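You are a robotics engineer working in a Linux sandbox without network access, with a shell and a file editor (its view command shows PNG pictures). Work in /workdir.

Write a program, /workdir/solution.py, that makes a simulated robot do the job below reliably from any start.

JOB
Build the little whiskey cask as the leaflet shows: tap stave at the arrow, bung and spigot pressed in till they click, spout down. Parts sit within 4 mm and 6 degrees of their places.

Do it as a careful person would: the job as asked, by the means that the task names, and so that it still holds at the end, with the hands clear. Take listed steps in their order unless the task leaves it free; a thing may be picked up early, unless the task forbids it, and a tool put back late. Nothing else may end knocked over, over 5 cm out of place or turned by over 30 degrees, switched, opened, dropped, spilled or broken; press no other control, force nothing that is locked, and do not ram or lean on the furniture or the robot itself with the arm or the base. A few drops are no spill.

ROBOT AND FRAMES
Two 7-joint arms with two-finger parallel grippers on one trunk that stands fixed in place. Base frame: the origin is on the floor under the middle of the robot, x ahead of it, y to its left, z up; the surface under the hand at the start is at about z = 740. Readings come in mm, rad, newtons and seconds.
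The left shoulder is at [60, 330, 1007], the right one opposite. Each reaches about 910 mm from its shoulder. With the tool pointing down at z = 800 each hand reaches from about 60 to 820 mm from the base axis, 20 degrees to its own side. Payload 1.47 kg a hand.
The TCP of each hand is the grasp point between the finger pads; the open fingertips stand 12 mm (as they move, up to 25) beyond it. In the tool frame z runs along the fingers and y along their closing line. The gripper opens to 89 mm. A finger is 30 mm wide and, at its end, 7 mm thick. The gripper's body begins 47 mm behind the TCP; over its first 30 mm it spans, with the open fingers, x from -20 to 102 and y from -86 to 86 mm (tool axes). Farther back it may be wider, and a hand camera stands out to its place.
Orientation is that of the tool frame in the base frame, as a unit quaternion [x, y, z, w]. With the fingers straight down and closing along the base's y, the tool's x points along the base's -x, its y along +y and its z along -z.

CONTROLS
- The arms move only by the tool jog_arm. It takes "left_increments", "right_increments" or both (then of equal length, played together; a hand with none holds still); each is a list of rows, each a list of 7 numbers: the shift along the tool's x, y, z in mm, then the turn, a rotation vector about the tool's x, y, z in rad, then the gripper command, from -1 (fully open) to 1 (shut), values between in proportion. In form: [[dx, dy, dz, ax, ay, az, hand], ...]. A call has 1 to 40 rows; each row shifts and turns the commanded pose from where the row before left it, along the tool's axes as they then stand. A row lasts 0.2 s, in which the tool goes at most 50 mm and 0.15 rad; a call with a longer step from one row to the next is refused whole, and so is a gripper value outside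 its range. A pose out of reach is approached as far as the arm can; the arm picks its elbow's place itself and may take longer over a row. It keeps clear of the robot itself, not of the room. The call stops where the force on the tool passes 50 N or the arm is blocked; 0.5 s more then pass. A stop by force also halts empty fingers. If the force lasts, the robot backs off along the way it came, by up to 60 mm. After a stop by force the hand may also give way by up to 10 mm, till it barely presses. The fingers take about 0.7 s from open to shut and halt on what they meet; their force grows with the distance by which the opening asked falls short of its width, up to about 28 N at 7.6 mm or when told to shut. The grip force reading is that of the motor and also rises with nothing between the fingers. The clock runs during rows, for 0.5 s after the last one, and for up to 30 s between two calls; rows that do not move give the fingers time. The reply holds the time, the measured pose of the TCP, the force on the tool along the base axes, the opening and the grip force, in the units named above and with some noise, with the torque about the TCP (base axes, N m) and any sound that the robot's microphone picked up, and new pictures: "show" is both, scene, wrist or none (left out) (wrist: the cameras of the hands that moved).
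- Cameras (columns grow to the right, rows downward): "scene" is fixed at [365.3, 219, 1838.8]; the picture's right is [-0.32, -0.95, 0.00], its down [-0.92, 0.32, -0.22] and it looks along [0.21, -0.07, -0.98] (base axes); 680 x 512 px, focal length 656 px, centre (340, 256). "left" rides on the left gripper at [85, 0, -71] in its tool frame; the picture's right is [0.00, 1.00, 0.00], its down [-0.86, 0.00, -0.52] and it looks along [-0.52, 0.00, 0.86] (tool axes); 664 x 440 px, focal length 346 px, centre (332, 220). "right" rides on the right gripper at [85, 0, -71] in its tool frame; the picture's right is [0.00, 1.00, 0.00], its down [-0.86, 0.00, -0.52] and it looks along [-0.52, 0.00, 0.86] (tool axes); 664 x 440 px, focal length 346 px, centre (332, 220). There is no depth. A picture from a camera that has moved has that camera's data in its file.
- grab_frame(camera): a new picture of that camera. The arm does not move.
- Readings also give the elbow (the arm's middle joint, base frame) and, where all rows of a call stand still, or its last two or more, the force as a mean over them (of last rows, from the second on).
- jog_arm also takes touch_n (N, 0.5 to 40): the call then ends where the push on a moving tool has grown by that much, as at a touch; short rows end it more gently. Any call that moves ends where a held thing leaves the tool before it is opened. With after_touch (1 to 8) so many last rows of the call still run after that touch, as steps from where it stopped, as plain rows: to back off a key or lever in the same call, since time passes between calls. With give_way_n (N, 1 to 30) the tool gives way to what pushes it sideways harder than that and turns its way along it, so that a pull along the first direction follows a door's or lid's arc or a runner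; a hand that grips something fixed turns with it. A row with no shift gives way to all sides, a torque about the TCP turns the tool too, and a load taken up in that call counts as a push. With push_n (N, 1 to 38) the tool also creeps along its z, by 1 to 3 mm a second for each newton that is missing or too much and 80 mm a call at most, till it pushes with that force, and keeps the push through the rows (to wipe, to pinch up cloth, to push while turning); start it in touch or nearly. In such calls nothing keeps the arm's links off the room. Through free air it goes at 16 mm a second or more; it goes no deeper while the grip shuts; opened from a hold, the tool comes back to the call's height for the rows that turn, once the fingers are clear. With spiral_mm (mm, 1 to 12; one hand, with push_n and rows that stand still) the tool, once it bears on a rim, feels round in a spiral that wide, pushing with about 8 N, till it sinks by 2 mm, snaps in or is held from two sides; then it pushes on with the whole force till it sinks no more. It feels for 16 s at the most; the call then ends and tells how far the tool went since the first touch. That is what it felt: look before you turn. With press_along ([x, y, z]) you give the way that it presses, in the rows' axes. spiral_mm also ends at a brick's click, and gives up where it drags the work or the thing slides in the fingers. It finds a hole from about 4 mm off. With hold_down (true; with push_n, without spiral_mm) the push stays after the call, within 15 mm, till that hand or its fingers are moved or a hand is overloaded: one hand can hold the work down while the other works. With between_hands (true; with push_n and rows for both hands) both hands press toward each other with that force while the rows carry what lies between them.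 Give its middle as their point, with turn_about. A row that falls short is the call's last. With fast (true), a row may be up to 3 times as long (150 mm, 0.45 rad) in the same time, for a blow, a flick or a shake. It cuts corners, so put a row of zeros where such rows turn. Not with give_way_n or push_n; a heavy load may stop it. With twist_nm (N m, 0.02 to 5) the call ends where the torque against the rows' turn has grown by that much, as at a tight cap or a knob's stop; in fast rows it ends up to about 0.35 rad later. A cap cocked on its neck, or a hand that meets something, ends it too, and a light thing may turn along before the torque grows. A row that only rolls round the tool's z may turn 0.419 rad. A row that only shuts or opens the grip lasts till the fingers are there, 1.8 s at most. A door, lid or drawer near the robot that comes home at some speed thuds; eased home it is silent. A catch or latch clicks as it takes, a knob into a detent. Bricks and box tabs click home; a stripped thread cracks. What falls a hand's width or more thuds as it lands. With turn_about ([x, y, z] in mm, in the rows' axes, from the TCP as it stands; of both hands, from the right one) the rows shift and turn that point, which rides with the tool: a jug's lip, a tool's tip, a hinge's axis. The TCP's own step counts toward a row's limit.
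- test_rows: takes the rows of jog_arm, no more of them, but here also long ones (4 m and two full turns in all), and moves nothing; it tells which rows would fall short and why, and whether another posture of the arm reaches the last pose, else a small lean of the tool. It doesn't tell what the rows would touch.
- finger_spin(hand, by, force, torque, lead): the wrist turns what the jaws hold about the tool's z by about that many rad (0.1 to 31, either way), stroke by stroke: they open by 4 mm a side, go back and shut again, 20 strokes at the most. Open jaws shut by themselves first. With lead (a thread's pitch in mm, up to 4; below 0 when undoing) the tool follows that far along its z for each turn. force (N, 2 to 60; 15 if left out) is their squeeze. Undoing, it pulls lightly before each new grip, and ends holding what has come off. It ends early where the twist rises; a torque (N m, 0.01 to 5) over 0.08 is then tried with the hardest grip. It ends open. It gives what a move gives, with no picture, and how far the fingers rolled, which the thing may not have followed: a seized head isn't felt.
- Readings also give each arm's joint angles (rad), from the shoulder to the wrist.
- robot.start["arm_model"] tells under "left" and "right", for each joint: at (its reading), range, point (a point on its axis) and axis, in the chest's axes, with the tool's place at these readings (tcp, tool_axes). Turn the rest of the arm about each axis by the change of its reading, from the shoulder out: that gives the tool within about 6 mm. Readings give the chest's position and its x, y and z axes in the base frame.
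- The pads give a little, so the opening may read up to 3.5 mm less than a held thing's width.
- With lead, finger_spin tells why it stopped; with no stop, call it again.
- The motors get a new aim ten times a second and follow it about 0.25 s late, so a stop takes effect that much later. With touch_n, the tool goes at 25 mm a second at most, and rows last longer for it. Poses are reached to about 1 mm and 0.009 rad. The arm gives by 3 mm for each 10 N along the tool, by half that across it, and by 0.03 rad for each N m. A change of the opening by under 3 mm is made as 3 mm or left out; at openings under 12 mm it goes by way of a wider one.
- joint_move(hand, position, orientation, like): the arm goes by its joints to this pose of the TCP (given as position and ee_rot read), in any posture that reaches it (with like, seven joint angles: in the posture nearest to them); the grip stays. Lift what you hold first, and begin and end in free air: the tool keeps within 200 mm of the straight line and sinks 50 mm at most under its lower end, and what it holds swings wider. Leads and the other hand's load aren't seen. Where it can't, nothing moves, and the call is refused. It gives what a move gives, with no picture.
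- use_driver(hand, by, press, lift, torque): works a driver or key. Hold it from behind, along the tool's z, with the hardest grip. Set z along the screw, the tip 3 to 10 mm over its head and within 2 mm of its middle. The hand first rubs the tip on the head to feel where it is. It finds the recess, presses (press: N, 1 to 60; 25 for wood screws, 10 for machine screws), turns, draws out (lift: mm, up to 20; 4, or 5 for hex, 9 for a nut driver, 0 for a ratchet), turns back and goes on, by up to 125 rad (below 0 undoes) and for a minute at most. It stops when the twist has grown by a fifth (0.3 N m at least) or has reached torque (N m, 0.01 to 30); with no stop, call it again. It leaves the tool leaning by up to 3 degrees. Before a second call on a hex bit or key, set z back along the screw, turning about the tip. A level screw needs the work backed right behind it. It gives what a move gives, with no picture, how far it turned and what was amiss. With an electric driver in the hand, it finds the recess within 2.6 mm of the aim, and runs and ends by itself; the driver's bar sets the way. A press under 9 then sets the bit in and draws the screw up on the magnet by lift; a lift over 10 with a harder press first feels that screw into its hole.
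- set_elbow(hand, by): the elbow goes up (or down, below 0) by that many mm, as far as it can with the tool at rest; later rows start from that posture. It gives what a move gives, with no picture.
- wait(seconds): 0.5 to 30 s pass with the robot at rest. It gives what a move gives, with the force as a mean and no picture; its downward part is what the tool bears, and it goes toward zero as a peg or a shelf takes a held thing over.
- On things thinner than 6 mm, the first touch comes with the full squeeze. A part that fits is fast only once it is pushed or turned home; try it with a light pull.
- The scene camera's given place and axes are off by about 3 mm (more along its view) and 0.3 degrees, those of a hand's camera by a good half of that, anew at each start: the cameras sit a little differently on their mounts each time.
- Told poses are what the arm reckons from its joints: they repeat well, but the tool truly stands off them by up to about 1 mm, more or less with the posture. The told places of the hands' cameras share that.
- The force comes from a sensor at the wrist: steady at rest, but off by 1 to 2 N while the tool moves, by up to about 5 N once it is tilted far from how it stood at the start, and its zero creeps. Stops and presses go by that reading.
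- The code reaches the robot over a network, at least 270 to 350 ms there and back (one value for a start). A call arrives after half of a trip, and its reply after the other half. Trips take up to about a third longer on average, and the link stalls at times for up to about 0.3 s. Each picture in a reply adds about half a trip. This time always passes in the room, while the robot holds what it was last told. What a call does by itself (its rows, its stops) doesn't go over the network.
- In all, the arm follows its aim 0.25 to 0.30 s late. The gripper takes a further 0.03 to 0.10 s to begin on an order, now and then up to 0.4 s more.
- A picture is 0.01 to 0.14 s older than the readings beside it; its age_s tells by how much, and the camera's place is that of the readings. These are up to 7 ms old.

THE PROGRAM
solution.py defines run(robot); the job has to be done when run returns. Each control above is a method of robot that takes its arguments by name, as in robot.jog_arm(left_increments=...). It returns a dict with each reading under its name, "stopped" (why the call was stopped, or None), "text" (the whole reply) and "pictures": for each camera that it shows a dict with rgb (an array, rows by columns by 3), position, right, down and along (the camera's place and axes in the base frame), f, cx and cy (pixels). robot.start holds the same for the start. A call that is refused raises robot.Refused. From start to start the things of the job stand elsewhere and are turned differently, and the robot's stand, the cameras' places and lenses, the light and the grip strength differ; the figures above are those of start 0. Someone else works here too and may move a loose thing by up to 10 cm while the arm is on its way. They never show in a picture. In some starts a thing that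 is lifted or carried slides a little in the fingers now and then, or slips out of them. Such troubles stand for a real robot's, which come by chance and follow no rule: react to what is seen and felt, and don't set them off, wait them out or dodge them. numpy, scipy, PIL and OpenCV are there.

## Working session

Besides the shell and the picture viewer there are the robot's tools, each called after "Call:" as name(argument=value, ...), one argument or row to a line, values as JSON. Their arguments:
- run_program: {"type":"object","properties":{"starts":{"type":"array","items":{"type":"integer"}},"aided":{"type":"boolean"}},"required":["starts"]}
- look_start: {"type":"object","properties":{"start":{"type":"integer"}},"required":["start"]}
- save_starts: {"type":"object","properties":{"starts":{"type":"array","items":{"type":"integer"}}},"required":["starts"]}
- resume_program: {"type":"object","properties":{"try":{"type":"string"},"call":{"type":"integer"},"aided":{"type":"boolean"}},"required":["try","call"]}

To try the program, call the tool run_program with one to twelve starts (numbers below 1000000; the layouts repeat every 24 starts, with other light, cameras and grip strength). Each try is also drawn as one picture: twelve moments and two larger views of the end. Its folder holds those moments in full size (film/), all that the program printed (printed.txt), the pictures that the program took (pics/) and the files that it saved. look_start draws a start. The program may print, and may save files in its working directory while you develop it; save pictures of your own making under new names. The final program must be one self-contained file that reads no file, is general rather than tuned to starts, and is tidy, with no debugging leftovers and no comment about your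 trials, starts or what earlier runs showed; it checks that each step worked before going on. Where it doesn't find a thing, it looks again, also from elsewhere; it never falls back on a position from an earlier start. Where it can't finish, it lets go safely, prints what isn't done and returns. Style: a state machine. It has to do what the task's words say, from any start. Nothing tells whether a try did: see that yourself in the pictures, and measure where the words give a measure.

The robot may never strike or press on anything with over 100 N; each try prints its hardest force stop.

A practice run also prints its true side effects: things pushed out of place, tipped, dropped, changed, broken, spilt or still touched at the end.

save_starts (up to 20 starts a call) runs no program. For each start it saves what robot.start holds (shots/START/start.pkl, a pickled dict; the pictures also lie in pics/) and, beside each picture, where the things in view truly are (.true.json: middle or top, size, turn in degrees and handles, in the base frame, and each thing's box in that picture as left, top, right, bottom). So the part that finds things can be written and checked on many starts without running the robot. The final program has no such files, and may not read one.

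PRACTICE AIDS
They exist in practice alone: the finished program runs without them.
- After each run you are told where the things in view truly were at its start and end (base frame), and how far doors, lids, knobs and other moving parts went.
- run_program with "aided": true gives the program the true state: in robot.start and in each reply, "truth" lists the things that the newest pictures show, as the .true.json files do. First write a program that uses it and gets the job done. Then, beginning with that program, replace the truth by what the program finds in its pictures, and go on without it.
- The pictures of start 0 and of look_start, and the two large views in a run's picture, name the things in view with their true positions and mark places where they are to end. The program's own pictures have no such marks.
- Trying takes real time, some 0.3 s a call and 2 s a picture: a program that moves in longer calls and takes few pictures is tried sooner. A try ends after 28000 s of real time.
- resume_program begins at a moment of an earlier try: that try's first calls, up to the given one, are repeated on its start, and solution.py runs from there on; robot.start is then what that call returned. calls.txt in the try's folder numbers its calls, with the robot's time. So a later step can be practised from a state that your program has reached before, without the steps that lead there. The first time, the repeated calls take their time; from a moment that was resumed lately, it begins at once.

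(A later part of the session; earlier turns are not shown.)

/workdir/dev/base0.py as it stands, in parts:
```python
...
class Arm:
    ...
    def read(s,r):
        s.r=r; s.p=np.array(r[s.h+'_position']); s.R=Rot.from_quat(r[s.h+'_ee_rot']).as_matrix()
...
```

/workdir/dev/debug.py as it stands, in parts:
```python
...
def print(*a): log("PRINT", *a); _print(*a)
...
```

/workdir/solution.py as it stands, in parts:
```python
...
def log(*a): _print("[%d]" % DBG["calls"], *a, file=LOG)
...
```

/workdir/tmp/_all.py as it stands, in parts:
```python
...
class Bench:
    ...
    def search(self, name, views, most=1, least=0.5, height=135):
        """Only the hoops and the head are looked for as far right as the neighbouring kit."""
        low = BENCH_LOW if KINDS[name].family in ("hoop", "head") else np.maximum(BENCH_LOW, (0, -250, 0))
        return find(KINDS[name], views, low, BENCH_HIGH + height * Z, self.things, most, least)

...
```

Call:
run_program(
  starts=[336,338,341,343,346,347,349,352],
  aided=true,
)

```text
start 336: the program ran to its end; ended at 2051 s after 1145 calls; force stops 0; side effects: none; picture: runs/023_start336/film.png
truly, at the start (base frame, mm): cask stand middle [509.0, 125.0, 761.0], turned -91.0 degrees; tap stave middle [542.0, 460.0, 808.0], turned -101.0 degrees; oak stave middle [531.0, 389.0, 808.0], turned -100.0 degrees; oak stave middle [509.0, 321.0, 808.0], turned -100.0 degrees; oak stave middle [688.0, 483.0, 749.0], turned -99.0 degrees; oak stave middle [593.0, 482.0, 754.0], turned 163.0 degrees; oak stave middle [541.0, 308.0, 799.0], turned -119.0 degrees; oak stave middle [900.0, 415.0, 748.0], turned -165.0 degrees; oak stave middle [808.0, 397.0, 748.0], turned 172.0 degrees; iron hoop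 middle [528.0, -62.0, 746.0], turned 90.0 degrees; copper hoop middle [708.0, -57.0, 746.0], turned -86.0 degrees; brass hoop middle [516.0, -211.0, 746.0], turned 112.0 degrees; cask head middle [774.0, -216.0, 754.0], turned 81.0 degrees; bung middle [763.0, 63.0, 752.0], turned 91.0 degrees; brass spigot middle [676.0, 107.0, 773.0], turned -86.0 degrees; tap holder middle [677.0, 82.0, 753.0], turned -86.0 degrees
truly, at the end (base frame, mm): cask stand middle [510.0, 125.0, 761.0], turned -91.0 degrees; tap stave middle [469.0, 124.0, 826.0], turned -91.0 degrees; oak stave middle [486.0, 87.0, 827.0], turned -44.0 degrees; oak stave middle [574.0, 125.0, 826.0], turned 91.0 degrees; oak stave middle [560.0, 89.0, 826.0], turned 45.0 degrees; oak stave middle [559.0, 161.0, 827.0], turned 135.0 degrees; oak stave middle [486.0, 162.0, 826.0], turned -135.0 degrees; oak stave middle [523.0, 177.0, 827.0], turned 179.0 degrees; iron hoop middle [522.0, 125.0, 841.0], turned 86.0 degrees; copper hoop middle [522.0, 124.0, 861.0], turned -120.0 degrees; brass hoop middle [522.0, 124.0, 882.0], turned 136.0 degrees; cask head middle [521.0, 123.0, 896.0], turned 51.0 degrees; bung middle [521.0, 123.0, 911.0], turned 167.0 degrees; brass spigot middle [454.0, 125.0, 806.0], turned -91.0 degrees; tap holder middle [675.0, 80.0, 753.0], turned -88.0 degrees; stave holder middle [612.0, 374.0, 750.0], turned -100.0 degrees
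approach: the oak stave isn't where it was
take: the oak stave doesn't come free
approach: the oak stave isn't where it was
take: the oak stave slipped out of the left hand
set_down: the oak stave can't be made out in the hand
set_down: the oak stave can't be made out in the hand
take: the oak stave doesn't come free
take: the fingers met something on the way to the oak stave
take: the spigot doesn't come free
choose: no spigot can be taken
inspect: no clear way for the left arm
survey: no clear way for the left arm
survey: no clear way for the left arm
survey: no clear way for the left arm
survey: no clear way for the left arm
survey: no clear way for the left arm
survey: no clear way for the left arm
survey: no clear way for the left arm
survey: no clear way for the left arm
survey: no clear way for the left arm
no clear way for the left arm
Not done: the last check
END done built 14 calls 1141

start 338: the program ran to its end; ended at 1473 s after 850 calls; force stops 0; side effects: none; picture: runs/023_start338/film.png
truly, at the start (base frame, mm): cask stand middle [572.0, 73.0, 761.0], turned 97.0 degrees; tap stave middle [566.0, 357.0, 808.0], turned -90.0 degrees; oak stave middle [607.0, 320.0, 808.0], turned -117.0 degrees; oak stave middle [663.0, 241.0, 769.0], turned -90.0 degrees; oak stave middle [647.0, 455.0, 748.0], turned 69.0 degrees; oak stave middle [760.0, 280.0, 765.0], turned 73.0 degrees; oak stave middle [713.0, 201.0, 754.0], turned -46.0 degrees; oak stave middle [873.0, 311.0, 802.0], turned 46.0 degrees; oak stave middle [815.0, 320.0, 749.0], turned -31.0 degrees; iron hoop middle [551.0, -111.0, 746.0], turned -90.0 degrees; copper hoop middle [729.0, -108.0, 746.0], turned -99.0 degrees; brass hoop middle [487.0,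 -268.0, 746.0], turned 56.0 degrees; cask head middle [722.0, -270.0, 754.0], turned 122.0 degrees; bung middle [804.0, 13.0, 752.0], turned -164.0 degrees; brass spigot middle [726.0, 81.0, 773.0], turned -91.0 degrees
truly, at the end (base frame, mm): cask stand middle [572.0, 73.0, 761.0], turned 97.0 degrees; tap stave middle [612.0, 78.0, 826.0], turned 97.0 degrees; oak stave middle [591.0, 112.0, 826.0], turned 142.0 degrees; oak stave middle [508.0, 65.0, 826.0], turned -83.0 degrees; oak stave middle [519.0, 104.0, 826.0], turned -129.0 degrees; oak stave middle [554.0, 123.0, 826.0], turned -174.0 degrees; iron hoop middle [559.0, 71.0, 840.0], turned -25.0 degrees; copper hoop middle [559.0, 71.0, 860.0], turned -71.0 degrees; brass hoop middle [559.0, 71.0, 881.0], turned 143.0 degrees; cask head middle [558.0, 70.0, 896.0], turned -159.0 degrees; bung middle [558.0, 70.0, 911.0], turned 79.0 degrees; brass spigot middle [627.0, 80.0, 806.0], turned 97.0 degrees; finial middle [570.0, -405.0, 759.0], turned -90.0 degrees; finial middle [570.0, -475.0, 759.0], turned -90.0 degrees; spreader disc middle [570.0, -545.0, 753.0], turned -90.0 degrees; plain pillar middle [645.0, -545.0, 798.0], turned -90.0 degrees
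set_down: the spigot didn't stay as it was set down
The cask is built.
END done built 14 calls 850

start 341: the program ran to its end; ended at 1903 s after 1092 calls; force stops 0; side effects: none; picture: runs/023_start341/film.png
truly, at the start (base frame, mm): cask stand middle [620.0, 65.0, 761.0], turned 2.0 degrees; tap stave middle [578.0, 397.0, 808.0], turned -92.0 degrees; oak stave middle [463.0, 147.0, 748.0], turned -60.0 degrees; oak stave middle [483.0, 223.0, 748.0], turned 129.0 degrees; oak stave middle [727.0, 399.0, 807.0], turned -75.0 degrees; oak stave middle [676.0, 325.0, 769.0], turned 65.0 degrees; oak stave middle [606.0, 304.0, 767.0], turned -142.0 degrees; oak stave middle [754.0, 397.0, 809.0], turned -90.0 degrees; oak stave middle [771.0, 235.0, 764.0], turned -126.0 degrees; iron hoop middle [556.0, -129.0, 746.0], turned -67.0 degrees; copper hoop middle [722.0, -95.0, 746.0], turned -91.0 degrees; brass hoop middle [575.0, -296.0, 746.0], turned -7.0 degrees; cask head middle [727.0, -233.0, 754.0], turned 169.0 degrees; bung middle [782.0, 74.0, 757.0], turned -173.0 degrees; brass spigot middle [753.0, 111.0, 773.0], turned -78.0 degrees; stave holder middle [667.0, 325.0, 750.0], turned -90.0 degrees
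truly, at the end (base frame, mm): cask stand middle [620.0, 65.0, 761.0], turned 2.0 degrees; tap stave middle [622.0, 25.0, 826.0], turned 2.0 degrees; oak stave middle [583.0, 115.0, 826.0], turned -134.0 degrees; oak stave middle [620.0, 130.0, 826.0], turned -179.0 degrees; oak stave middle [656.0, 115.0, 826.0], turned 136.0 degrees; oak stave middle [568.0, 78.0, 826.0], turned -89.0 degrees; oak stave middle [584.0, 41.0, 826.0], turned -44.0 degrees; iron hoop middle [620.0, 78.0, 840.0], turned -95.0 degrees; copper hoop middle [620.0, 78.0, 860.0], turned -45.0 degrees; brass hoop middle [620.0, 78.0, 881.0], turned 41.0 degrees; cask head middle [620.0, 80.0, 896.0], turned 164.0 degrees; bung middle [620.0, 80.0, 910.0], turned 144.0 degrees; brass spigot middle [623.0, 9.0, 806.0], turned 2.0 degrees; finial middle [570.0, -405.0, 759.0], turned -90.0 degrees; finial middle [570.0, -475.0, 759.0], turned -90.0 degrees; spreader disc middle [570.0, -545.0, 753.0], turned -90.0 degrees
set_down: the oak stave didn't stay as it was set down
take: the oak stave doesn't come free
take: the oak stave doesn't come free
take: the iron hoop slipped out of the right hand
set_down: the spigot didn't stay as it was set down
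The cask is built.
END done built 14 calls 1086

start 343: the program ran to its end; ended at 2606 s after 1390 calls; force stops 0; side effects: none; picture: runs/023_start343/film.png
truly, at the start (base frame, mm): cask stand middle [549.0, 60.0, 761.0], turned 90.0 degrees; tap stave middle [463.0, 362.0, 808.0], turned -74.0 degrees; oak stave middle [428.0, 312.0, 748.0], turned 171.0 degrees; oak stave middle [480.0, 199.0, 749.0], turned 33.0 degrees; oak stave middle [545.0, 437.0, 749.0], turned -88.0 degrees; oak stave middle [460.0, 313.0, 766.0], turned -69.0 degrees; oak stave middle [622.0, 253.0, 763.0], turned 111.0 degrees; oak stave middle [769.0, 440.0, 748.0], turned -28.0 degrees; oak stave middle [759.0, 295.0, 748.0], turned 156.0 degrees; iron hoop middle [524.0, -102.0, 746.0], turned -102.0 degrees; copper hoop middle [740.0, -100.0, 746.0], turned -90.0 degrees; brass hoop middle [554.0, -282.0, 746.0], turned -154.0 degrees; cask head middle [791.0, -297.0, 754.0], turned -5.0 degrees; bung middle [675.0, 12.0, 752.0], turned 150.0 degrees; brass spigot middle [764.0, 122.0, 773.0], turned -98.0 degrees; stave holder middle [572.0, 316.0, 750.0], turned -74.0 degrees
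truly, at the end (base frame, mm): cask stand middle [550.0, 60.0, 761.0], turned 90.0 degrees; oak stave middle [502.0, 98.0, 826.0], turned -135.0 degrees; oak stave middle [574.0, 97.0, 826.0], turned 134.0 degrees; oak stave middle [485.0, 62.0, 826.0], turned -91.0 degrees; oak stave middle [538.0, 112.0, 826.0], turned 179.0 degrees; oak stave middle [500.0, 23.0, 826.0], turned -45.0 degrees; oak stave middle [537.0, 8.0, 826.0], turned 0.0 degrees; iron hoop middle [537.0, 60.0, 840.0], turned -32.0 degrees; copper hoop middle [537.0, 60.0, 860.0], turned -95.0 degrees; brass hoop middle [537.0, 60.0, 881.0], turned -38.0 degrees; cask head middle [536.0, 58.0, 896.0], turned 95.0 degrees; bung middle [536.0, 58.0, 911.0], turned 161.0 degrees; brass spigot middle [606.0, 61.0, 806.0], turned 90.0 degrees; finial middle [570.0, -405.0, 759.0], turned -90.0 degrees; finial middle [570.0, -475.0, 759.0], turned -90.0 degrees; spreader disc middle [570.0, -545.0, 753.0], turned -90.0 degrees
choose: no tap stave can be taken
set_down: the oak stave slipped out of the left hand
take: the oak stave doesn't come free
set_down: the oak stave didn't stay as it was set down
take: the oak stave doesn't come free
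take: the oak stave doesn't come free
take: the oak stave doesn't come free
take: the oak stave doesn't come free
take: the oak stave doesn't come free
take: the oak stave slipped out of the left hand
take: the brass hoop slipped out of the right hand
take: the brass hoop slipped out of the right hand
The cask is built.
END done built 14 calls 1383

start 346: the program ran to its end; ended at 2448 s after 1371 calls; force stops 0; side effects: none; picture: runs/023_start346/film.png
truly, at the start (base frame, mm): cask stand middle [563.0, 83.0, 761.0], turned -93.0 degrees; tap stave middle [566.0, 357.0, 808.0], turned -90.0 degrees; oak stave middle [483.0, 291.0, 748.0], turned 88.0 degrees; oak stave middle [485.0, 239.0, 748.0], turned 79.0 degrees; oak stave middle [648.0, 357.0, 808.0], turned -90.0 degrees; oak stave middle [648.0, 285.0, 808.0], turned -90.0 degrees; oak stave middle [612.0, 239.0, 754.0], turned 2.0 degrees; oak stave middle [587.0, 449.0, 748.0], turned -124.0 degrees; oak stave middle [840.0, 400.0, 748.0], turned -55.0 degrees; iron hoop middle [493.0, -112.0, 746.0], turned 10.0 degrees; copper hoop middle [682.0, -120.0, 746.0], turned -74.0 degrees; brass hoop middle [474.0, -291.0, 746.0], turned -83.0 degrees; cask head middle [888.0, -215.0, 754.0], turned -108.0 degrees; bung middle [728.0, 18.0, 754.0], turned -107.0 degrees; brass spigot middle [723.0, 121.0, 773.0], turned -91.0 degrees
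truly, at the end (base frame, mm): cask stand middle [563.0, 83.0, 761.0], turned -93.0 degrees; tap stave middle [523.0, 85.0, 826.0], turned -93.0 degrees; oak stave middle [615.0, 116.0, 826.0], turned 131.0 degrees; oak stave middle [538.0, 47.0, 826.0], turned -48.0 degrees; oak stave middle [543.0, 122.0, 826.0], turned -138.0 degrees; oak stave middle [581.0, 134.0, 826.0], turned 176.0 degrees; iron hoop middle [576.0, 82.0, 841.0], turned -71.0 degrees; copper hoop middle [576.0, 82.0, 860.0], turned -92.0 degrees; brass hoop middle [576.0, 82.0, 881.0], turned -85.0 degrees; cask head middle [577.0, 82.0, 896.0], turned -49.0 degrees; bung middle [577.0, 82.0, 910.0], turned -136.0 degrees; brass spigot middle [507.0, 86.0, 806.0], turned -93.0 degrees; finial middle [570.0, -405.0, 759.0], turned -90.0 degrees; finial middle [570.0, -475.0, 759.0], turned -90.0 degrees; spreader disc middle [570.0, -545.0, 753.0], turned -90.0 degrees; plain pillar middle [645.0, -545.0, 798.0], turned -90.0 degrees
take: the oak stave doesn't come free
take: the oak stave doesn't come free
take: the oak stave doesn't come free
take: the oak stave doesn't come free
take: the oak stave doesn't come free
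set_stave: the oak stave slipped out of the left hand
slide: the oak stave didn't slide as it should
set_hoop: the left arm was stopped: stopped (right hand): the held thing left the tool; the commanded pose is now the measured one
take: the brass hoop doesn't come free
take: the bung doesn't come free
take: the bung doesn't come free
set_bung: the bung can't be made out in the hand
set_down: there is no way on with the bung as it is held
set_down: the spigot didn't stay as it was set down
The cask is built.
END done built 14 calls 1369

start 347: the program ran to its end; ended at 1868 s after 1087 calls; force stops 0; side effects: none; picture: runs/023_start347/film.png
truly, at the start (base frame, mm): cask stand middle [557.0, 153.0, 761.0], turned -87.0 degrees; tap stave middle [557.0, 458.0, 808.0], turned -90.0 degrees; oak stave middle [452.0, 347.0, 802.0], turned -87.0 degrees; oak stave middle [635.0, 379.0, 768.0], turned -33.0 degrees; oak stave middle [600.0, 476.0, 803.0], turned 91.0 degrees; oak stave middle [654.0, 519.0, 749.0], turned -128.0 degrees; oak stave middle [714.0, 245.0, 748.0], turned -89.0 degrees; oak stave middle [728.0, 457.0, 808.0], turned -90.0 degrees; oak stave middle [777.0, 347.0, 748.0], turned -179.0 degrees; iron hoop middle [580.0, 0.0, 746.0], turned -90.0 degrees; copper hoop middle [729.0, 11.0, 746.0], turned -102.0 degrees; brass hoop middle [480.0, -161.0, 746.0], turned 140.0 degrees; cask head middle [798.0, -182.0, 754.0], turned -78.0 degrees; bung middle [806.0, 140.0, 751.0], turned -21.0 degrees; brass spigot middle [762.0, 174.0, 773.0], turned -102.0 degrees; stave holder middle [650.0, 385.0, 750.0], turned -90.0 degrees
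truly, at the end (base frame, mm): cask stand middle [558.0, 153.0, 761.0], turned -87.0 degrees; tap stave middle [517.0, 150.0, 826.0], turned -87.0 degrees; oak stave middle [605.0, 192.0, 826.0], turned 138.0 degrees; oak stave middle [568.0, 205.0, 826.0], turned -177.0 degrees; oak stave middle [532.0, 188.0, 826.0], turned -132.0 degrees; iron hoop middle [570.0, 153.0, 840.0], turned -162.0 degrees; copper hoop middle [570.0, 153.0, 860.0], turned -119.0 degrees; brass hoop middle [570.0, 153.0, 881.0], turned -142.0 degrees; cask head middle [569.0, 153.0, 896.0], turned -39.0 degrees; bung middle [569.0, 153.0, 910.0], turned -47.0 degrees; brass spigot middle [502.0, 149.0, 806.0], turned -87.0 degrees; finial middle [570.0, -375.0, 759.0], turned -90.0 degrees; spreader disc middle [570.0, -445.0, 753.0], turned -90.0 degrees; plain pillar middle [645.0, -445.0, 798.0], turned -90.0 degrees; finial middle [570.0, -305.0, 759.0], turned -90.0 degrees; rosemary basket middle [645.0, -375.0, 766.0], turned -90.0 degrees
set_down: the oak stave slipped out of the left hand
set_down: the oak stave can't be made out in the hand
unload: the oak stave slipped out of the left hand
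choose: no oak stave can be taken
take: the oak stave doesn't come free
take: the oak stave doesn't come free
take: the oak stave slipped out of the left hand
take: the copper hoop doesn't come free
take: the head doesn't come free
The cask is built.
END done built 14 calls 1084

start 349: the program ran to its end; ended at 2611 s after 1521 calls; force stops 1, the hardest at 50 N; side effects: none; picture: runs/023_start349/film.png
truly, at the start (base frame, mm): cask stand middle [593.0, 4.0, 761.0], turned -93.0 degrees; tap stave middle [566.0, 307.0, 808.0], turned -90.0 degrees; oak stave middle [468.0, 303.0, 748.0], turned 73.0 degrees; oak stave middle [431.0, 98.0, 748.0], turned -147.0 degrees; oak stave middle [779.0, 301.0, 754.0], turned 59.0 degrees; oak stave middle [618.0, 270.0, 808.0], turned -135.0 degrees; oak stave middle [656.0, 84.0, 754.0], turned 70.0 degrees; oak stave middle [650.0, 434.0, 748.0], turned 177.0 degrees; oak stave middle [755.0, 221.0, 765.0], turned 73.0 degrees; iron hoop middle [596.0, -167.0, 746.0], turned -85.0 degrees; copper hoop middle [740.0, -150.0, 746.0], turned -90.0 degrees; brass hoop middle [432.0, -289.0, 746.0], turned 19.0 degrees; cask head middle [679.0, -327.0, 754.0], turned -42.0 degrees; bung middle [719.0, -41.0, 752.0], turned 80.0 degrees; brass spigot middle [756.0, 72.0, 773.0], turned -95.0 degrees; finial middle [570.0, -455.0, 759.0], turned -90.0 degrees
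truly, at the end (base frame, mm): cask stand middle [597.0, 4.0, 761.0], turned -93.0 degrees; tap stave middle [556.0, 7.0, 826.0], turned -93.0 degrees; oak stave middle [609.0, -48.0, 826.0], turned 0.0 degrees; oak stave middle [647.0, 40.0, 826.0], turned 134.0 degrees; oak stave middle [575.0, 42.0, 826.0], turned -137.0 degrees; oak stave middle [647.0, -32.0, 826.0], turned 46.0 degrees; oak stave middle [611.0, 56.0, 826.0], turned 178.0 degrees; iron hoop middle [610.0, 4.0, 841.0], turned 28.0 degrees; copper hoop middle [610.0, 4.0, 860.0], turned -126.0 degrees; brass hoop middle [609.0, 4.0, 881.0], turned 21.0 degrees; cask head middle [610.0, 3.0, 896.0], turned -114.0 degrees; bung middle [610.0, 3.0, 911.0], turned -155.0 degrees; brass spigot middle [541.0, 7.0, 806.0], turned -93.0 degrees; finial middle [570.0, -455.0, 759.0], turned -90.0 degrees; finial middle [570.0, -525.0, 759.0], turned -90.0 degrees; spreader disc middle [570.0, -595.0, 753.0], turned -90.0 degrees
take: the oak stave slipped out of the left hand
take: the oak stave doesn't come free
set_stave: the oak stave slipped out of the left hand
approach: the oak stave isn't where it was
choose: no spigot can be taken
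set_spigot: the spigot doesn't click
set_spigot: the spigot doesn't click
set_down: the spigot didn't stay as it was set down
set_spigot: the spigot doesn't click
set_down: the spigot didn't stay as it was set down
set_spigot: the spigot doesn't click
set_down: the spigot didn't stay as it was set down
set_spigot: the spigot doesn't click
set_down: the spigot didn't stay as it was set down
The cask is built.
END done built 14 calls 1519

start 352: the program ran to its end; ended at 3061 s after 1796 calls; force stops 0; side effects: none; picture: runs/023_start352/film.png
truly, at the start (base frame, mm): cask stand middle [555.0, 66.0, 761.0], turned -93.0 degrees; tap stave middle [566.0, 357.0, 808.0], turned -90.0 degrees; oak stave middle [568.0, 285.0, 808.0], turned -90.0 degrees; oak stave middle [653.0, 133.0, 755.0], turned 29.0 degrees; oak stave middle [597.0, 480.0, 748.0], turned -116.0 degrees; oak stave middle [682.0, 310.0, 767.0], turned 93.0 degrees; oak stave middle [665.0, 268.0, 772.0], turned -148.0 degrees; oak stave middle [756.0, 407.0, 749.0], turned 27.0 degrees; oak stave middle [840.0, 318.0, 748.0], turned -48.0 degrees; iron hoop middle [453.0, -144.0, 746.0], turned -169.0 degrees; copper hoop middle [718.0, -94.0, 746.0], turned -84.0 degrees; brass hoop middle [602.0, -297.0, 746.0], turned -3.0 degrees; cask head middle [752.0, -230.0, 754.0], turned 179.0 degrees; bung middle [736.0, 22.0, 762.0], turned -114.0 degrees; brass spigot middle [758.0, 70.0, 773.0], turned -114.0 degrees; finial middle [570.0, -405.0, 759.0], turned -90.0 degrees
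truly, at the end (base frame, mm): cask stand middle [557.0, 67.0, 761.0], turned -93.0 degrees; tap stave middle [519.0, 69.0, 827.0], turned -93.0 degrees; oak stave middle [533.0, 31.0, 827.0], turned -48.0 degrees; oak stave middle [605.0, 27.0, 826.0], turned 43.0 degrees; oak stave middle [568.0, 14.0, 826.0], turned -3.0 degrees; oak stave middle [574.0, 117.0, 826.0], turned 176.0 degrees; oak stave middle [537.0, 105.0, 827.0], turned -139.0 degrees; iron hoop middle [572.0, 66.0, 841.0], turned -169.0 degrees; copper hoop middle [572.0, 66.0, 861.0], turned -166.0 degrees; brass hoop middle [572.0, 66.0, 882.0], turned 38.0 degrees; cask head middle [574.0, 65.0, 896.0], turned 148.0 degrees; bung middle [574.0, 65.0, 911.0], turned 168.0 degrees; brass spigot middle [394.0, 260.0, 754.0], turned 90.0 degrees; sealing ring middle [645.0, -405.0, 752.0], turned -90.0 degrees; knurled pillar middle [720.0, -405.0, 803.0], turned -90.0 degrees; stave holder middle [650.0, 285.0, 750.0], turned -90.0 degrees
set_stave: the stand has moved
set_stave: the tap stave doesn't go in
set_stave: the tap stave doesn't go in
set_stave: the tap stave doesn't go in
set_stave: the oak stave isn't in its place
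take: the oak stave doesn't come free
set_down: the oak stave didn't stay as it was set down
set_stave: the oak stave isn't in its place
take: the head isn't between the fingers as it should be
set_head: the head doesn't go in
set_bung: the stand has moved
set_bung: the bung doesn't go in
set_spigot: the spigot doesn't click
set_spigot: the spigot doesn't click
set_spigot: there is no way on with the spigot as it is held
choose: no spigot can be taken
set_spigot: the stand has moved
choose: no spigot can be taken
set_spigot: the spigot doesn't click
set_down: the spigot didn't stay as it was set down
set_spigot: the stand has moved
set_down: the spigot didn't stay as it was set down
set_spigot: the stand has moved
set_spigot: the spigot doesn't find its hole
Not done: spigot
END done built 13 calls 1792
```

```bash
cd /workdir; for s in 336 338 341 343 346 347 349 352; do bash tmp/sm.sh 023_start$s | tail -1; done
```

```text
  [1141] END done built 14 real 2361
  [850] END done built 14 real 1746
  [1086] END done built 14 real 2449
  [1383] END done built 14 real 3077
  [1369] END done built 14 real 2720
  [1084] END done built 14 real 2165
  [1519] END done built 14 real 3666
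  [1792] END done built 13 real 4016
```

```bash
cd /workdir; python3 - <<'E'
import re,glob
for f in sorted(glob.glob('runs/023_*/log.txt')):
    L=open(f).read().splitlines()
    for i,l in enumerate(L):
        if "come free" in l:
            k=max(j for j in range(i) if 'TAKE' in L[j]);t=re.sub(r' +',' ',L[k])
            g=re.search(r'TAKE (\w)\w+ (.*?) \[ ?(.*?)\] tilt (\d+) cost (\S+) final (\d) width (\S+)',t)
            rows=[re.search(r'jog_ (\d+) +(T?) *\[ *(\S+) +(\S+) +(\S+) *\] w (\S+) F \[ *(\S+) +(\S+) +(\S+) *\]',x) for x in L[k:i]]
            rows=[r for r in rows if r][4:]
            print(f[14:17],t.split()[0],g[1],g[2][:6],g[3],'t'+g[4],'w'+g[7],'|',' '.join('z%.0f/w%.0f/%s'%(float(r[5]),float(r[6]),r[9]) for r in rows[:7]))
E
```

```text
336 [209] l oak st 592. 483. 754. t90 w43.3 | z773/w43/2.8 z798/w43/-0.5 z773/w43/1.3 z773/w59/-0.1
336 [678] l oak st 761. 377. 749. t90 w43.1 | z771/w42/3.4 z794/w42/-0.2 z771/w42/3.3 z769/w52/0.6
336 [1000] l spigot 675. 107. 775. t14 w15.6 | z831/w32/0.4 z797/w32/0.6 z798/w17/3.2 z820/w16/-0.2 z800/w16/5.5 z800/w31/0.7
341 [386] l oak st 770. 237. 763. t90 w45.3 | z807/w61/-2.7 z785/w61/-2.8 z786/w45/0. z810/w45/-3.2 z786/w45/-1.7 z784/w61/-2.4
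341 [487] l oak st 754. 399. 809. t8 w45.3 | z820/w61/-2.1 z820/w46/0. z845/w46/-2.9 z820/w46/-2.1 z845/w46/-2.9 z820/w46/-2.5 z845/w45/-2.6
343 [192] l oak st 761. 293. 749. t89 w43.8 | z804/w60/0.3 z770/w60/0.5 z770/w45/2.7 z794/w45/0. z770/w45/1.7 z769/w59/0.4
343 [357] l oak st 430. 311. 749. t90 w43.4 | z771/w49/0.4 z772/w43/3.5 z796/w43/-0.4 z772/w43/3.1 z770/w48/0.2
343 [427] l oak st 400. 258. 803. t0 w11.5 | z899/w28/0. z864/w28/0.1 z864/w12/2.7 z888/w12/-0.5 z864/w12/2.2 z863/w27/-0.1
343 [568] l oak st 770. 438. 750. t91 w45.3 | z768/w45/2.3 z792/w45/-0.4 z768/w45/2.6 z768/w62/-0.2
343 [606] l oak st 772. 438. 749. t90 w45.3 | z769/w62/0.3 z769/w45/3.1 z793/w45/-0.4 z769/w45/-0.1 z768/w61/0.5
343 [743] l oak st 772. 438. 750. t91 w45.3 | z802/w61/0.4 z768/w61/0.1 z768/w45/2. z792/w45/-0.3 z768/w45/0.2 z768/w62/0.2
346 [146] l oak st 588. 449. 749. t90 w43.2 | z769/w43/2.5 z793/w43/-0.8 z769/w43/0.2 z768/w59/0.
346 [370] l oak st 841. 401. 749. t91 w45.3 | z795/w61/-0.1 z768/w61/-0.1 z769/w45/2.2 z793/w45/-0.4 z769/w45/1.7 z767/w61/0.1
346 [410] l oak st 841. 400. 749. t91 w45.3 | z768/w45/2.6 z792/w45/-0.7 z770/w45/3.2 z767/w62/0.1
346 [448] l oak st 841. 400. 749. t90 w45.3 | z769/w45/3.5 z792/w45/-0.4 z769/w45/2.3 z768/w62/0.2
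346 [517] l oak st 421. 280. 749. t90 w45.3 | z802/w62/0.2 z767/w62/0.6 z767/w45/4.4 z791/w45/-0.5 z768/w45/3.1 z768/w62/0.3
346 [935] r brass  517. -260. 747. t0 w4.3 | z768/w4/2.7 z792/w4/-0.7 z768/w4/0.5 z767/w20/0.6
346 [1036] l bung 730. 18. 755. t179 w23.0 | z802/w39/0.1 z769/w39/0.3 z770/w24/2.2 z793/w24/0.2 z843/w24/-0.3 z770/w24/1.1 z769/w38/1.3
346 [1081] l bung 730. 17. 755. t179 w23.3 | z770/w24/2.6 z793/w24/0.1 z770/w24/3.7 z769/w40/1.7
347 [579] l oak st 437. 171. 749. t96 w42.0 | z772/w43/2.7 z795/w43/-1. z772/w43/1.8 z771/w58/-0.6
347 [622] l oak st 437. 171. 749. t97 w39.1 | z803/w55/-0.6 z770/w55/-0.6 z771/w38/2.8 z795/w38/-1.2 z771/w38/0.5 z771/w55/-0.7
347 [801] r copper 729. 11. 747. t0 w4.4 | z768/w20/0. z768/w4/0.5 z792/w4/-1. z842/w4/-1.8 z768/w4/-0.6 z768/w20/-0.2
347 [901] r head 798. -181. 755. t1 w31.8 | z817/w48/0.5 z784/w48/0.4 z785/w32/2.3 z810/w32/-0.4 z785/w32/0.5 z785/w48/0.4
349 [524] l oak st 657. 85. 755. t85 w41.0 | z811/w57/0. z778/w57/0. z779/w40/1.6 z803/w40/-0.6 z933/w40/-0.9 z780/w40/-0.1 z779/w58/-0.6
352 [648] l oak st 361. 378. 749. t89 w41.2 | z806/w58/-0.1 z770/w58/0.2 z772/w41/2.7 z795/w40/-0.5 z772/w40/6.2 z772/w58/-0.2
```

```bash
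cd /workdir; E=1 bash tmp/sm.sh 023_start352 | cut -c1-210 | head -75; grep camera runs/023_start352/log.txt | cut -c1-200
```

```text
== 023_start352
[23] missing ['oak stave'] strays 4382
 40:Ltap(566,355 c1) [54 stand moved [1.9 6 0 0 0 0.1]]
  [54] set_stave: the stand has moved
  [70] set_stave: the tap stave doesn't go in
  [86] set_stave: the tap stave doesn't go in
 109:Ltap(398,260 c1)
  [133] set_stave: the tap stave doesn't go in
 [163 stand moved [-2 -2.7 -0 0 0 -0.1]] 167:Ltap(397,259 c1) =>0 ok ERR [0.3 0.8 0.5] stand ERR [-0.6 1.9 -0.2]
 199:L(568,283 c1) =>1 ok ERR [-1.1 1.9 0.5] stand ERR [-0.6 1.9 -0.2]
 234:L(666,267 t68 c4)~ 264:L(401,278 c1) =>2 ok ERR [-1.7 2.1 0.5] stand ERR [-0.6 1.9 -0.2]
 300:L(597,480 t90 c4)~ 328:L(419,259 c1) =>3 ok ERR [-1.8 1.3 0.5] stand ERR [-0.6 1.9 -0.2]
 365:L(683,312 t95 c8)~ 400:L(419,260 t88 c4)~ 429:L(420,256 c1) =>4 BAD ERR [-1 3.8 0.5] stand ERR [-0.6 1.9 -0.2]
  [457] set_stave: the oak stave isn't in its place
 488:L(619,60 c4)~ 518:L(419,259 c1) =>4 ok ERR [-1 3.8 0.5] stand ERR [-0.6 1.9 -0.2]
 548:L(654,131 t102 c8)~ 578:L(418,261 t89 c4)~ 615:L(756,406 t85 c11)~ 648:L(361,378 t89 c7)~
  [658] take: the oak stave doesn't come free
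 689:L(420,261 c2) =>5 ok ERR [-1.2 1.6 0.5] stand ERR [-0.6 1.9 -0.2]
 721:L(361,379 t90 c7)~
  [749] set_down: the oak stave didn't stay as it was set down
 780:L(395,224 t89 c4)~ 812:L(421,256 c1) =>6 ok ERR [-1.6 1.4 0.5] stand ERR [-0.6 1.9 -0.2]
 849:L(840,317 t90 c0)S 866:L(791,275 t89 c6)~ 896:L(420,259 c1) =>7 BAD ERR [-0.5 1.2 0.5] stand ERR [-0.6 1.9 -0.2]
  [922] set_stave: the oak stave isn't in its place
 951:Riron(451,-140 c1) =>8 ok ERR [-0.2 2.3 -0.4] stand ERR [-0.6 1.9 -0.2]
 986:Rcopper(715,-94 c1) =>9 ok ERR [-0.2 2.3 0.1] stand ERR [-0.6 1.9 -0.2]
 1018:Rbrass(601,-293 c1) =>10 ok ERR [-2.2 -0.7 -3.7] stand ERR [-0.6 1.9 -0.2]
 1051:Rhead(751,-225 c2)
  [1059] take: the head isn't between the fingers as it should be
 [1085 stand moved [0.3 -2.7 0 0 0 -0.2]] 1089:Rhead(810,-276 c2)
  [1112] set_head: the head doesn't go in
 =>11 ok ERR [0.2 1.6 -0.8] stand ERR [-0.3 -0.7 -0.2]
 1137:Lbung(735,20 c2) [1149 stand moved [1.7 5.3 -0 0 0 0.2]]
  [1149] set_bung: the stand has moved
  [1161] set_bung: the bung doesn't go in
 =>12 ok ERR [1.9 4.9 -5.2] stand ERR [1.4 4.5 -0.2]
 1205:Lspigot(758,68 c2)
  [1312] set_spigot: the spigot doesn't click
  [1384] set_spigot: the spigot doesn't click
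  [1386] set_spigot: there is no way on with the spigot as it is held
  [1407] choose: no spigot can be taken
 [1432 stand moved [-1.4 -3.7 -0 -0 0 -0.3]] 1436:Lspigot(651,391 t55 c2) [1449 stand moved [2.6 4.7 -0 0 0 0.3]]
  [1449] set_spigot: the stand has moved
  [1467] choose: no spigot can be taken
 [1492 stand moved [-1.1 -2 -0 0 0 -0.4]] 1496:Lspigot(651,392 t55 c2)
  [1572] set_spigot: the spigot doesn't click
  [1593] set_down: the spigot didn't stay as it was set down
 [1618 stand moved [-0.1 -3 0 0 0 -0.1]] 1622:Lspigot(650,392 t54 c2) [1633 stand moved [2.1 4.2 0 0 0 0.4]]
  [1633] set_spigot: the stand has moved
  [1650] set_down: the spigot didn't stay as it was set down
 [1675 stand moved [-2.2 -3.5 -0 0 -0 -0.1]] 1679:Lspigot(649,392 t53 c2) [1691 stand moved [2.6 4.3 0 0 0 -0]]
  [1691] set_spigot: the stand has moved
 1712:Lspigot(649,386 t13 c2)
  [1786] set_spigot: the spigot doesn't find its hole
  [1792] Not done: spigot
  [1792] END done built 13 real 4016
[29] camera left [ 1.7 -0.3  0.1 -0.9 -0.4 -2.3] told [ 0.2 -0.9  0.8 -0.1  0.2 -0. ] stand [566.98  63.97 740.  ] 177.18696106395552
[36] camera right [-0.6  0.5 -0.7 -3.4  4.5  3.1] told [ 0.4 -0.3  0.8  0.   0.1 -0.1] stand [565.74  64.61 740.  ] 176.8927618882183
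```

```bash
cd /workdir; sed -n 22,237p src/20_view.py; grep -h "camera" runs/023_*/log.txt | cut -c1-70
```

```text
class View:
    """One picture with its camera pose, its colours relative to the bench, and its edges."""

    def __init__(self, picture, mount=np.eye(4), screens=(), bench=None):
        self.told = camera_pose(picture)
        self.pose = self.told @ mount
        self.f = float(picture["f"])
        self.centre = np.array([picture["cx"], picture["cy"]], np.float32) - 0.5
        self.size = np.array(picture["rgb"].shape[1::-1])
        self.screens = np.concatenate([np.zeros((0, 4, 3))] + list(screens))
        # Highlights are compressed by the camera; undoing that keeps colours alike in sun and shade.
        curve = np.interp(np.arange(256), [0, 190, 218, 245, 255], [0, 190, 222, 267, 297]).astype(np.float32)
        rgb = blur(curve[picture["rgb"]], 0.6)
        smooth = blur(rgb, 0.9) + 4
        red, yellow = np.log(smooth[..., 0] / smooth[..., 1]), np.log(smooth[..., 1] / smooth[..., 2])
        self.bench = self.bench_colour(smooth, red, yellow) if bench is None else bench
        self.red, self.yellow = red - self.bench[0], yellow - self.bench[1]
        self.light = smooth[..., 1] / np.float32(self.bench[2])
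        self.contrast = self.light / cv2.morphologyEx(self.light, cv2.MORPH_CLOSE, np.ones((17, 17), np.uint8))
        self.clipped = smooth[..., 0] > 288
        r, g, b = cv2.split(rgb)
        k_red, k_yellow = np.exp(self.bench[:2]).astype(np.float32)
        channels = cv2.merge([(r + g + b) / 3, 2.5 * (r / k_red - g), g - k_yellow * b])
        scale = 1 / (blur(channels[..., 0].copy(), 4) + 15)
        gx, gy = (cv2.Scharr(channels, -1, *d, scale=1 / 32) for d in ((1, 0), (0, 1)))
        # Edges as vectors of the doubled angle, so that only the part across a given line can be read off.
        doubled = np.dstack([(gx * gx - gy * gy).sum(2), 2 * (gx * gy).sum(2)])
        self.edges = doubled * (scale / (np.sqrt(norm(doubled)) + 1e-6))[..., None]
        self.open = (~self.mask(self.screens, 3)).astype(np.float32)
        self.misfits = {}

    def misfit(self, colour):
        """How much each pixel speaks against the colour: ranges of redness, yellowness, brightness and local contrast."""
        if colour not in self.misfits:
            if len(self.misfits) > 3:
                self.misfits.clear()
            match = 1
            for image, (low, high), soft in zip((self.red, self.yellow, self.light, self.contrast), colour, (0.05, 0.07, 0.2, 0.15)):
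                match = match * np.clip(0.5 + np.minimum(image - low, high - image) / soft, 0, 1)
            self.misfits[colour] = np.where(self.clipped, np.minimum(1 - match, 0.4), 1 - match) * self.open
        return self.misfits[colour]

    def nearness(self):
        """For eight directions, how near each pixel is to an edge of that direction; stacked into one image."""
        planes = []
        for angle in np.arange(8) * np.pi / 4:
            strength = np.maximum(0, -self.edges @ heading(angle)[:2].astype(np.float32)) ** 2
            plane = strength / (strength + (1.3 * EDGE) ** 2)
            for _ in range(5):
                plane = np.maximum(plane, 0.82 * cv2.dilate(plane, np.ones((3, 3), np.uint8)))
            planes.append((255 * plane * self.open).astype(np.uint8))
        return np.concatenate(planes)

    def bench_colour(self, smooth, red, yellow):
        """The commonest wood colour in the picture: two colour ratios and its brightness."""
        wood = (smooth[..., 1] > 30) & (smooth[..., 0] < 235) & (red > 0.08) & (yellow > 0.22)
        if wood.sum() < 500:
            return np.array([0.22, 0.4, 100], np.float32)
        counts, bins = np.histogram(red[wood], np.arange(0, 0.7, 0.01))
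        wood &= np.abs(red - bins[ndimage.gaussian_filter1d(counts.astype(float), 1.5).argmax()] - 0.005) < 0.04
        return np.array([np.median(c[wood]) for c in (red, yellow, smooth[..., 1])], np.float32)

    @property
    def eye(self):
        return self.pose[:3, 3]

    def doubt(self, point):
        """The axes of the error with which this view alone places a thing."""
        distance = norm(point - self.eye)
        return frame(point - self.eye, self.pose[:3, 0]) * distance * (0.0012, 0.0012, 0.015)

    def project(self, points):
        local = (points - self.eye.astype(points.dtype)) @ self.pose[:3, :3].astype(points.dtype)
        return local[..., :2] * (self.f / np.maximum(local[..., 2:], 1)) + self.centre

    def inside(self, uv, border=3):
        return ((uv > border) & (uv < self.size - 1 - border)).all(-1)

    def hidden(self, points, quads, depth=1.5):
        """Which points lie more than depth behind one of the quads."""
        corners = quads - self.eye
        normal = np.cross(corners[:, 2] - corners[:, 0], corners[:, 3] - corners[:, 1])
        reach = np.sum(normal * corners.mean(1), axis=1)
        rays = points - self.eye
        uv, box = self.project(points), self.project(quads)
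        keep = (reach < 0) & (box.max(1) > uv.min(0, initial=1e9)).all(1) & (box.min(1) < uv.max(0, initial=-1e9)).all(1)
        corners, normal, reach = corners[keep], normal[keep], reach[keep]
        sides = np.cross(corners, np.roll(corners, -1, axis=1)).reshape(-1, 3)
        within = (rays @ sides.T <= 1e-3).reshape(len(rays), len(normal), 4).all(2)
        share = reach / np.minimum(rays @ normal.T, -1e-9)
        return (within & (share < 1 - depth / norm(rays)[:, None])).any(1)

    def mask(self, quads, grow=0):
        """The pixels that the quads cover."""
        image = np.zeros(self.size[::-1], np.uint8)
        front = ((quads - self.eye) @ self.pose[:3, 2]).min(1) > 3
        for corners in np.clip(self.project(quads[front]), -1e4, 1e4):
            cv2.fillConvexPoly(image, np.round(corners * 4).astype(np.int32), 1, shift=2)
        return (cv2.dilate(image, np.ones((2 * grow + 1,) * 2, np.uint8)) if grow else image) > 0

    def shown_edges(self, shape, t, screens=None, bare=False):
        """The shape's edge samples that this view shows, and their weights; bare leaves out the hands' screens."""
        facing = np.sum(shape.normals * (apply(inv(t), self.eye) - shape.points), axis=2) > 0
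        outline = (facing[0] != facing[1]) & shape.convex
        k = np.flatnonzero(outline | (facing[0] & facing[1] & shape.sharp))
        k = k[self.inside(self.project(apply(t, shape.points[k])))]
        quads = [shape.placed(t)] + [self.screens] * (not bare) + [screens] * (screens is not None)
        k = k[~self.hidden(apply(t, shape.points[k]), np.concatenate(quads))]
        return k, shape.weights[k] * np.where(outline[k], 1.0, 0.4)

    def across(self, points, tangents, offsets):
        """Edge strength at the offsets (pixels) across projected edges, with the unit normals used."""
        uv = self.project(points)
        along = unit(self.project(points + 0.5 * tangents) - uv)
        normal = along[:, ::-1] * (1, -1)
        doubled = np.stack([normal[:, 0] ** 2 - normal[:, 1] ** 2, 2 * normal[:, 0] * normal[:, 1]], axis=1)
        field = sample(self.edges, uv[:, None] + offsets[:, None] * normal[:, None])
        return np.maximum(0, np.sum(field * doubled[:, None], axis=2)), uv, normal

    def pulls(self, shape, t, shown, reach):
        """How far each shown edge sample is from a picture edge: Jacobian by a nudge of t, misses and weights."""
        k, weights = shown
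        points = apply(t, shape.points[k])
        offsets = np.arange(-np.ceil(reach * 2) - 1, np.ceil(reach * 2) + 1.1, 0.75)
        strength, uv, normal = self.across(points, shape.tangents[k] @ t[:3, :3].T, offsets)
        left, mid, right = strength[:, :-2], strength[:, 1:-1], strength[:, 2:]
        merit = (mid >= left) * (mid > right) * mid / (mid + EDGE) * np.exp(-0.5 * (offsets[1:-1] / (1.3 * reach)) ** 2)
        rows, best = np.arange(len(k)), merit.argmax(1)
        left, mid, right = left[rows, best], mid[rows, best], right[rows, best]
        miss = offsets[best + 1] + 0.375 * np.clip((left - right) / np.minimum(left - 2 * mid + right, -1e-6), -1, 1)
        depth = (points - self.eye) @ self.pose[:3, 2]
        slope = np.c_[normal * self.f, -np.sum(normal * (uv - self.centre), axis=1)] / depth[:, None] @ self.pose[:3, :3].T
        trust = (merit[rows, best] > 0) * mid ** 2 / (mid ** 2 + EDGE ** 2)
        return np.c_[slope, np.cross(points - t[:3, 3], slope)], miss, weights * trust

    def agreement(self, shape, t, shown):
        """The weight of the shown samples that lie on a picture edge."""
        if not len(shown[0]):
            return 0.0
        _, miss, weights = self.pulls(shape, t, shown, 1.0)
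        return np.sum(weights * np.exp(-0.5 * (miss / 1.1) ** 2))


EDGE = 0.035
FREE = (30, 30, 30, 0.5, 0.5, 0.5)
FLAT = (30, 30, 0.02, 1e-4, 1e-4, 0.5)
IN_HAND = (3, 0.3, 3, 0.04, 0.1, 0.04)
PINNED = (0.02, 0.02, 0.02, 1e-4, 1e-4, 1e-4)


def best_step(parts, prior, home, reach):
    """A robust least-squares step; parts are (Jacobian, misses, weights, Jacobian by that view's own error)."""
    slope, miss, weights = (np.concatenate(p) for p in list(zip(*parts))[:3])
    own = block_diag(*(part[3] for part in parts))
    slope, stiffness = np.c_[slope, own], block_diag(prior, np.eye(own.shape[1]))
    step = np.zeros(len(stiffness))
    pull = stiffness @ np.r_[home, step[len(home):]]
    for scale in (reach, 0.6 * reach, 0.5 * reach):
        weighted = slope.T * (weights / (1 + ((miss - slope @ step) / scale) ** 2) / (2 * reach))
        step = np.linalg.solve(weighted @ slope + stiffness, weighted @ miss + pull)
    return step[:len(home)]


def fit(shape, t, views, slack=FREE, reaches=(5, 3, 2, 1.2, 1), screens=None, axes=np.eye(3)):
    """Refines the shape's pose on the views' edges; slack is how far it may stray, along and about the axes.

    Gives the pose, the share of its shown edges that the pictures bear out, and how much of them shows.
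    """
    both = np.kron(np.eye(2), axes)
    prior = both @ np.diag(1 / np.square(slack)) @ both.T
    first, shown, shown_at = t, None, None
    for reach in reaches:
        if shown is None or np.dot(apart(t, shown_at), (1, 40)) > 5:
            shown, shown_at = [v.shown_edges(shape, t, screens) for v in views], t
        pulls = [(v, *v.pulls(shape, t, s, reach)) for v, s in zip(views, shown) if len(s[0])]
        if not pulls:
            return t, 0.0, 0.0
        parts = [(slope, miss, weights, slope[:, :3] @ v.doubt(t[:3, 3])) for v, slope, miss, weights in pulls]
        t = nudged(t, best_step(parts, prior, offset(t, first), reach))
    total = sum(s[1].sum() for s in shown)
    return t, sum(v.agreement(shape, t, s) for v, s in zip(views, shown)) / (total + 1e-6), total


def calibrate(shape, t, views, mount, screens, slack=FLAT, tool=None):
    """Finds how a hand's camera sits on its mount from views of one thing.

    With tool, the pose of the tool in the told camera's frame, the open fingers serve as a second mark.
    """
    prior = np.diag(1 / np.square(np.r_[slack, [2.0] * 3, [0.004] * 3, [0.15] * 3, [0.01] * 3]))
    first, fingers, trust = t, np.eye(4), 2 / len(views)
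    for reach in (5, 3, 2, 1.5, 1.2, 1):
        parts = []
        for v in views:
            v.pose = v.told @ mount
            marks = [(shape, t, v.shown_edges(shape, t, screens))]
            if tool is not None:
                k, weights = v.shown_edges(FINGERS, v.told @ tool @ fingers, bare=True)
                marks.append((FINGERS, v.told @ tool @ fingers, (k, trust * weights * (FINGERS.points[k, 2] > -24))))
            for mark, at, shown in marks:
                if len(shown[0]):
                    slope, miss, weights = v.pulls(mark, at, shown, reach)
                    lever = slope[:, 3:] + np.cross(at[:3, 3] - v.eye, slope[:, :3])
                    by_mount = -np.c_[slope[:, :3], lever] @ np.kron(np.eye(2), v.told[:3, :3])
                    by_fingers = slope @ np.kron(np.eye(2), at[:3, :3]) * (mark is FINGERS)
                    slope = slope * (mark is shape)
                    own = slope[:, :3] @ v.doubt(t[:3, 3]) * (len(views) > 1)
                    parts.append((np.c_[slope, by_mount, by_fingers], miss, weights, own))
        if parts:
            step = best_step(parts, prior, np.r_[offset(t, first), offset(mount, SAME), offset(fingers, SAME)], reach)
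            t, mount, fingers = nudged(t, step[:6]), nudged(mount, step[6:12]), nudged(fingers, step[12:])
    for v in views:
        v.pose = v.told @ mount
    return t, mount


[30] camera left [-0.4  0.5 -1.1  1.5 -0.5 -0.4] told [ 1.3 -0.6  0.9 
[37] camera right [-0.1  1.3 -0.5 -1.4  1.1  1.9] told [ 0.1  0.3  0.5
[29] camera left [ 0.  -0.5  1.7 -0.4  0.2 -1.1] told [-0.8 -0.6  0.5 
[36] camera right [ 0.7 -1.6  1.3 -1.6 -2.3 -0.7] told [ 0.3 -0.5  0.9
[31] camera left [ 0.5  0.4  1.5  1.6  1.9 -1.3] told [ 0.8  1.   0.9 
[38] camera right [-1.1 -0.4 -2.  -1.6  0.3  0.2] told [-0.6  0.3  0.8
[30] camera left [ 2.9 -0.6  0.3 -3.1 -2.5 -0.6] told [-0.9 -0.8  0.8 
[37] camera right [-0.7  0.6  1.9  0.5 -1.1 -0.1] told [ 0.2 -0.6  0.8
[29] camera left [-0.7 -2.   2.2 -0.8 -0.7  0.8] told [-0.8  0.4  0.6 
[36] camera right [ 0.3 -0.9  1.4  0.5 -0.9  1. ] told [-0.3 -0.4  0.9
[30] camera left [-0.3  0.4  1.8 -0.5 -0.6 -1.5] told [ 1.   0.4  0.7 
[37] camera right [-0.7  1.7 -2.7 -1.   1.2  1. ] told [ 0.1  0.4  0.7
[29] camera left [ 0.  -2.2  1.5 -0.2  2.5 -0.3] told [-0.2  0.8  0.7 
[36] camera right [-0.5  0.1  2.6 -1.  -1.3  0.9] told [-0.3 -0.4  0.6
[29] camera left [ 1.7 -0.3  0.1 -0.9 -0.4 -2.3] told [ 0.2 -0.9  0.8 
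[36] camera right [-0.6  0.5 -0.7 -3.4  4.5  3.1] told [ 0.4 -0.3  0.8
```

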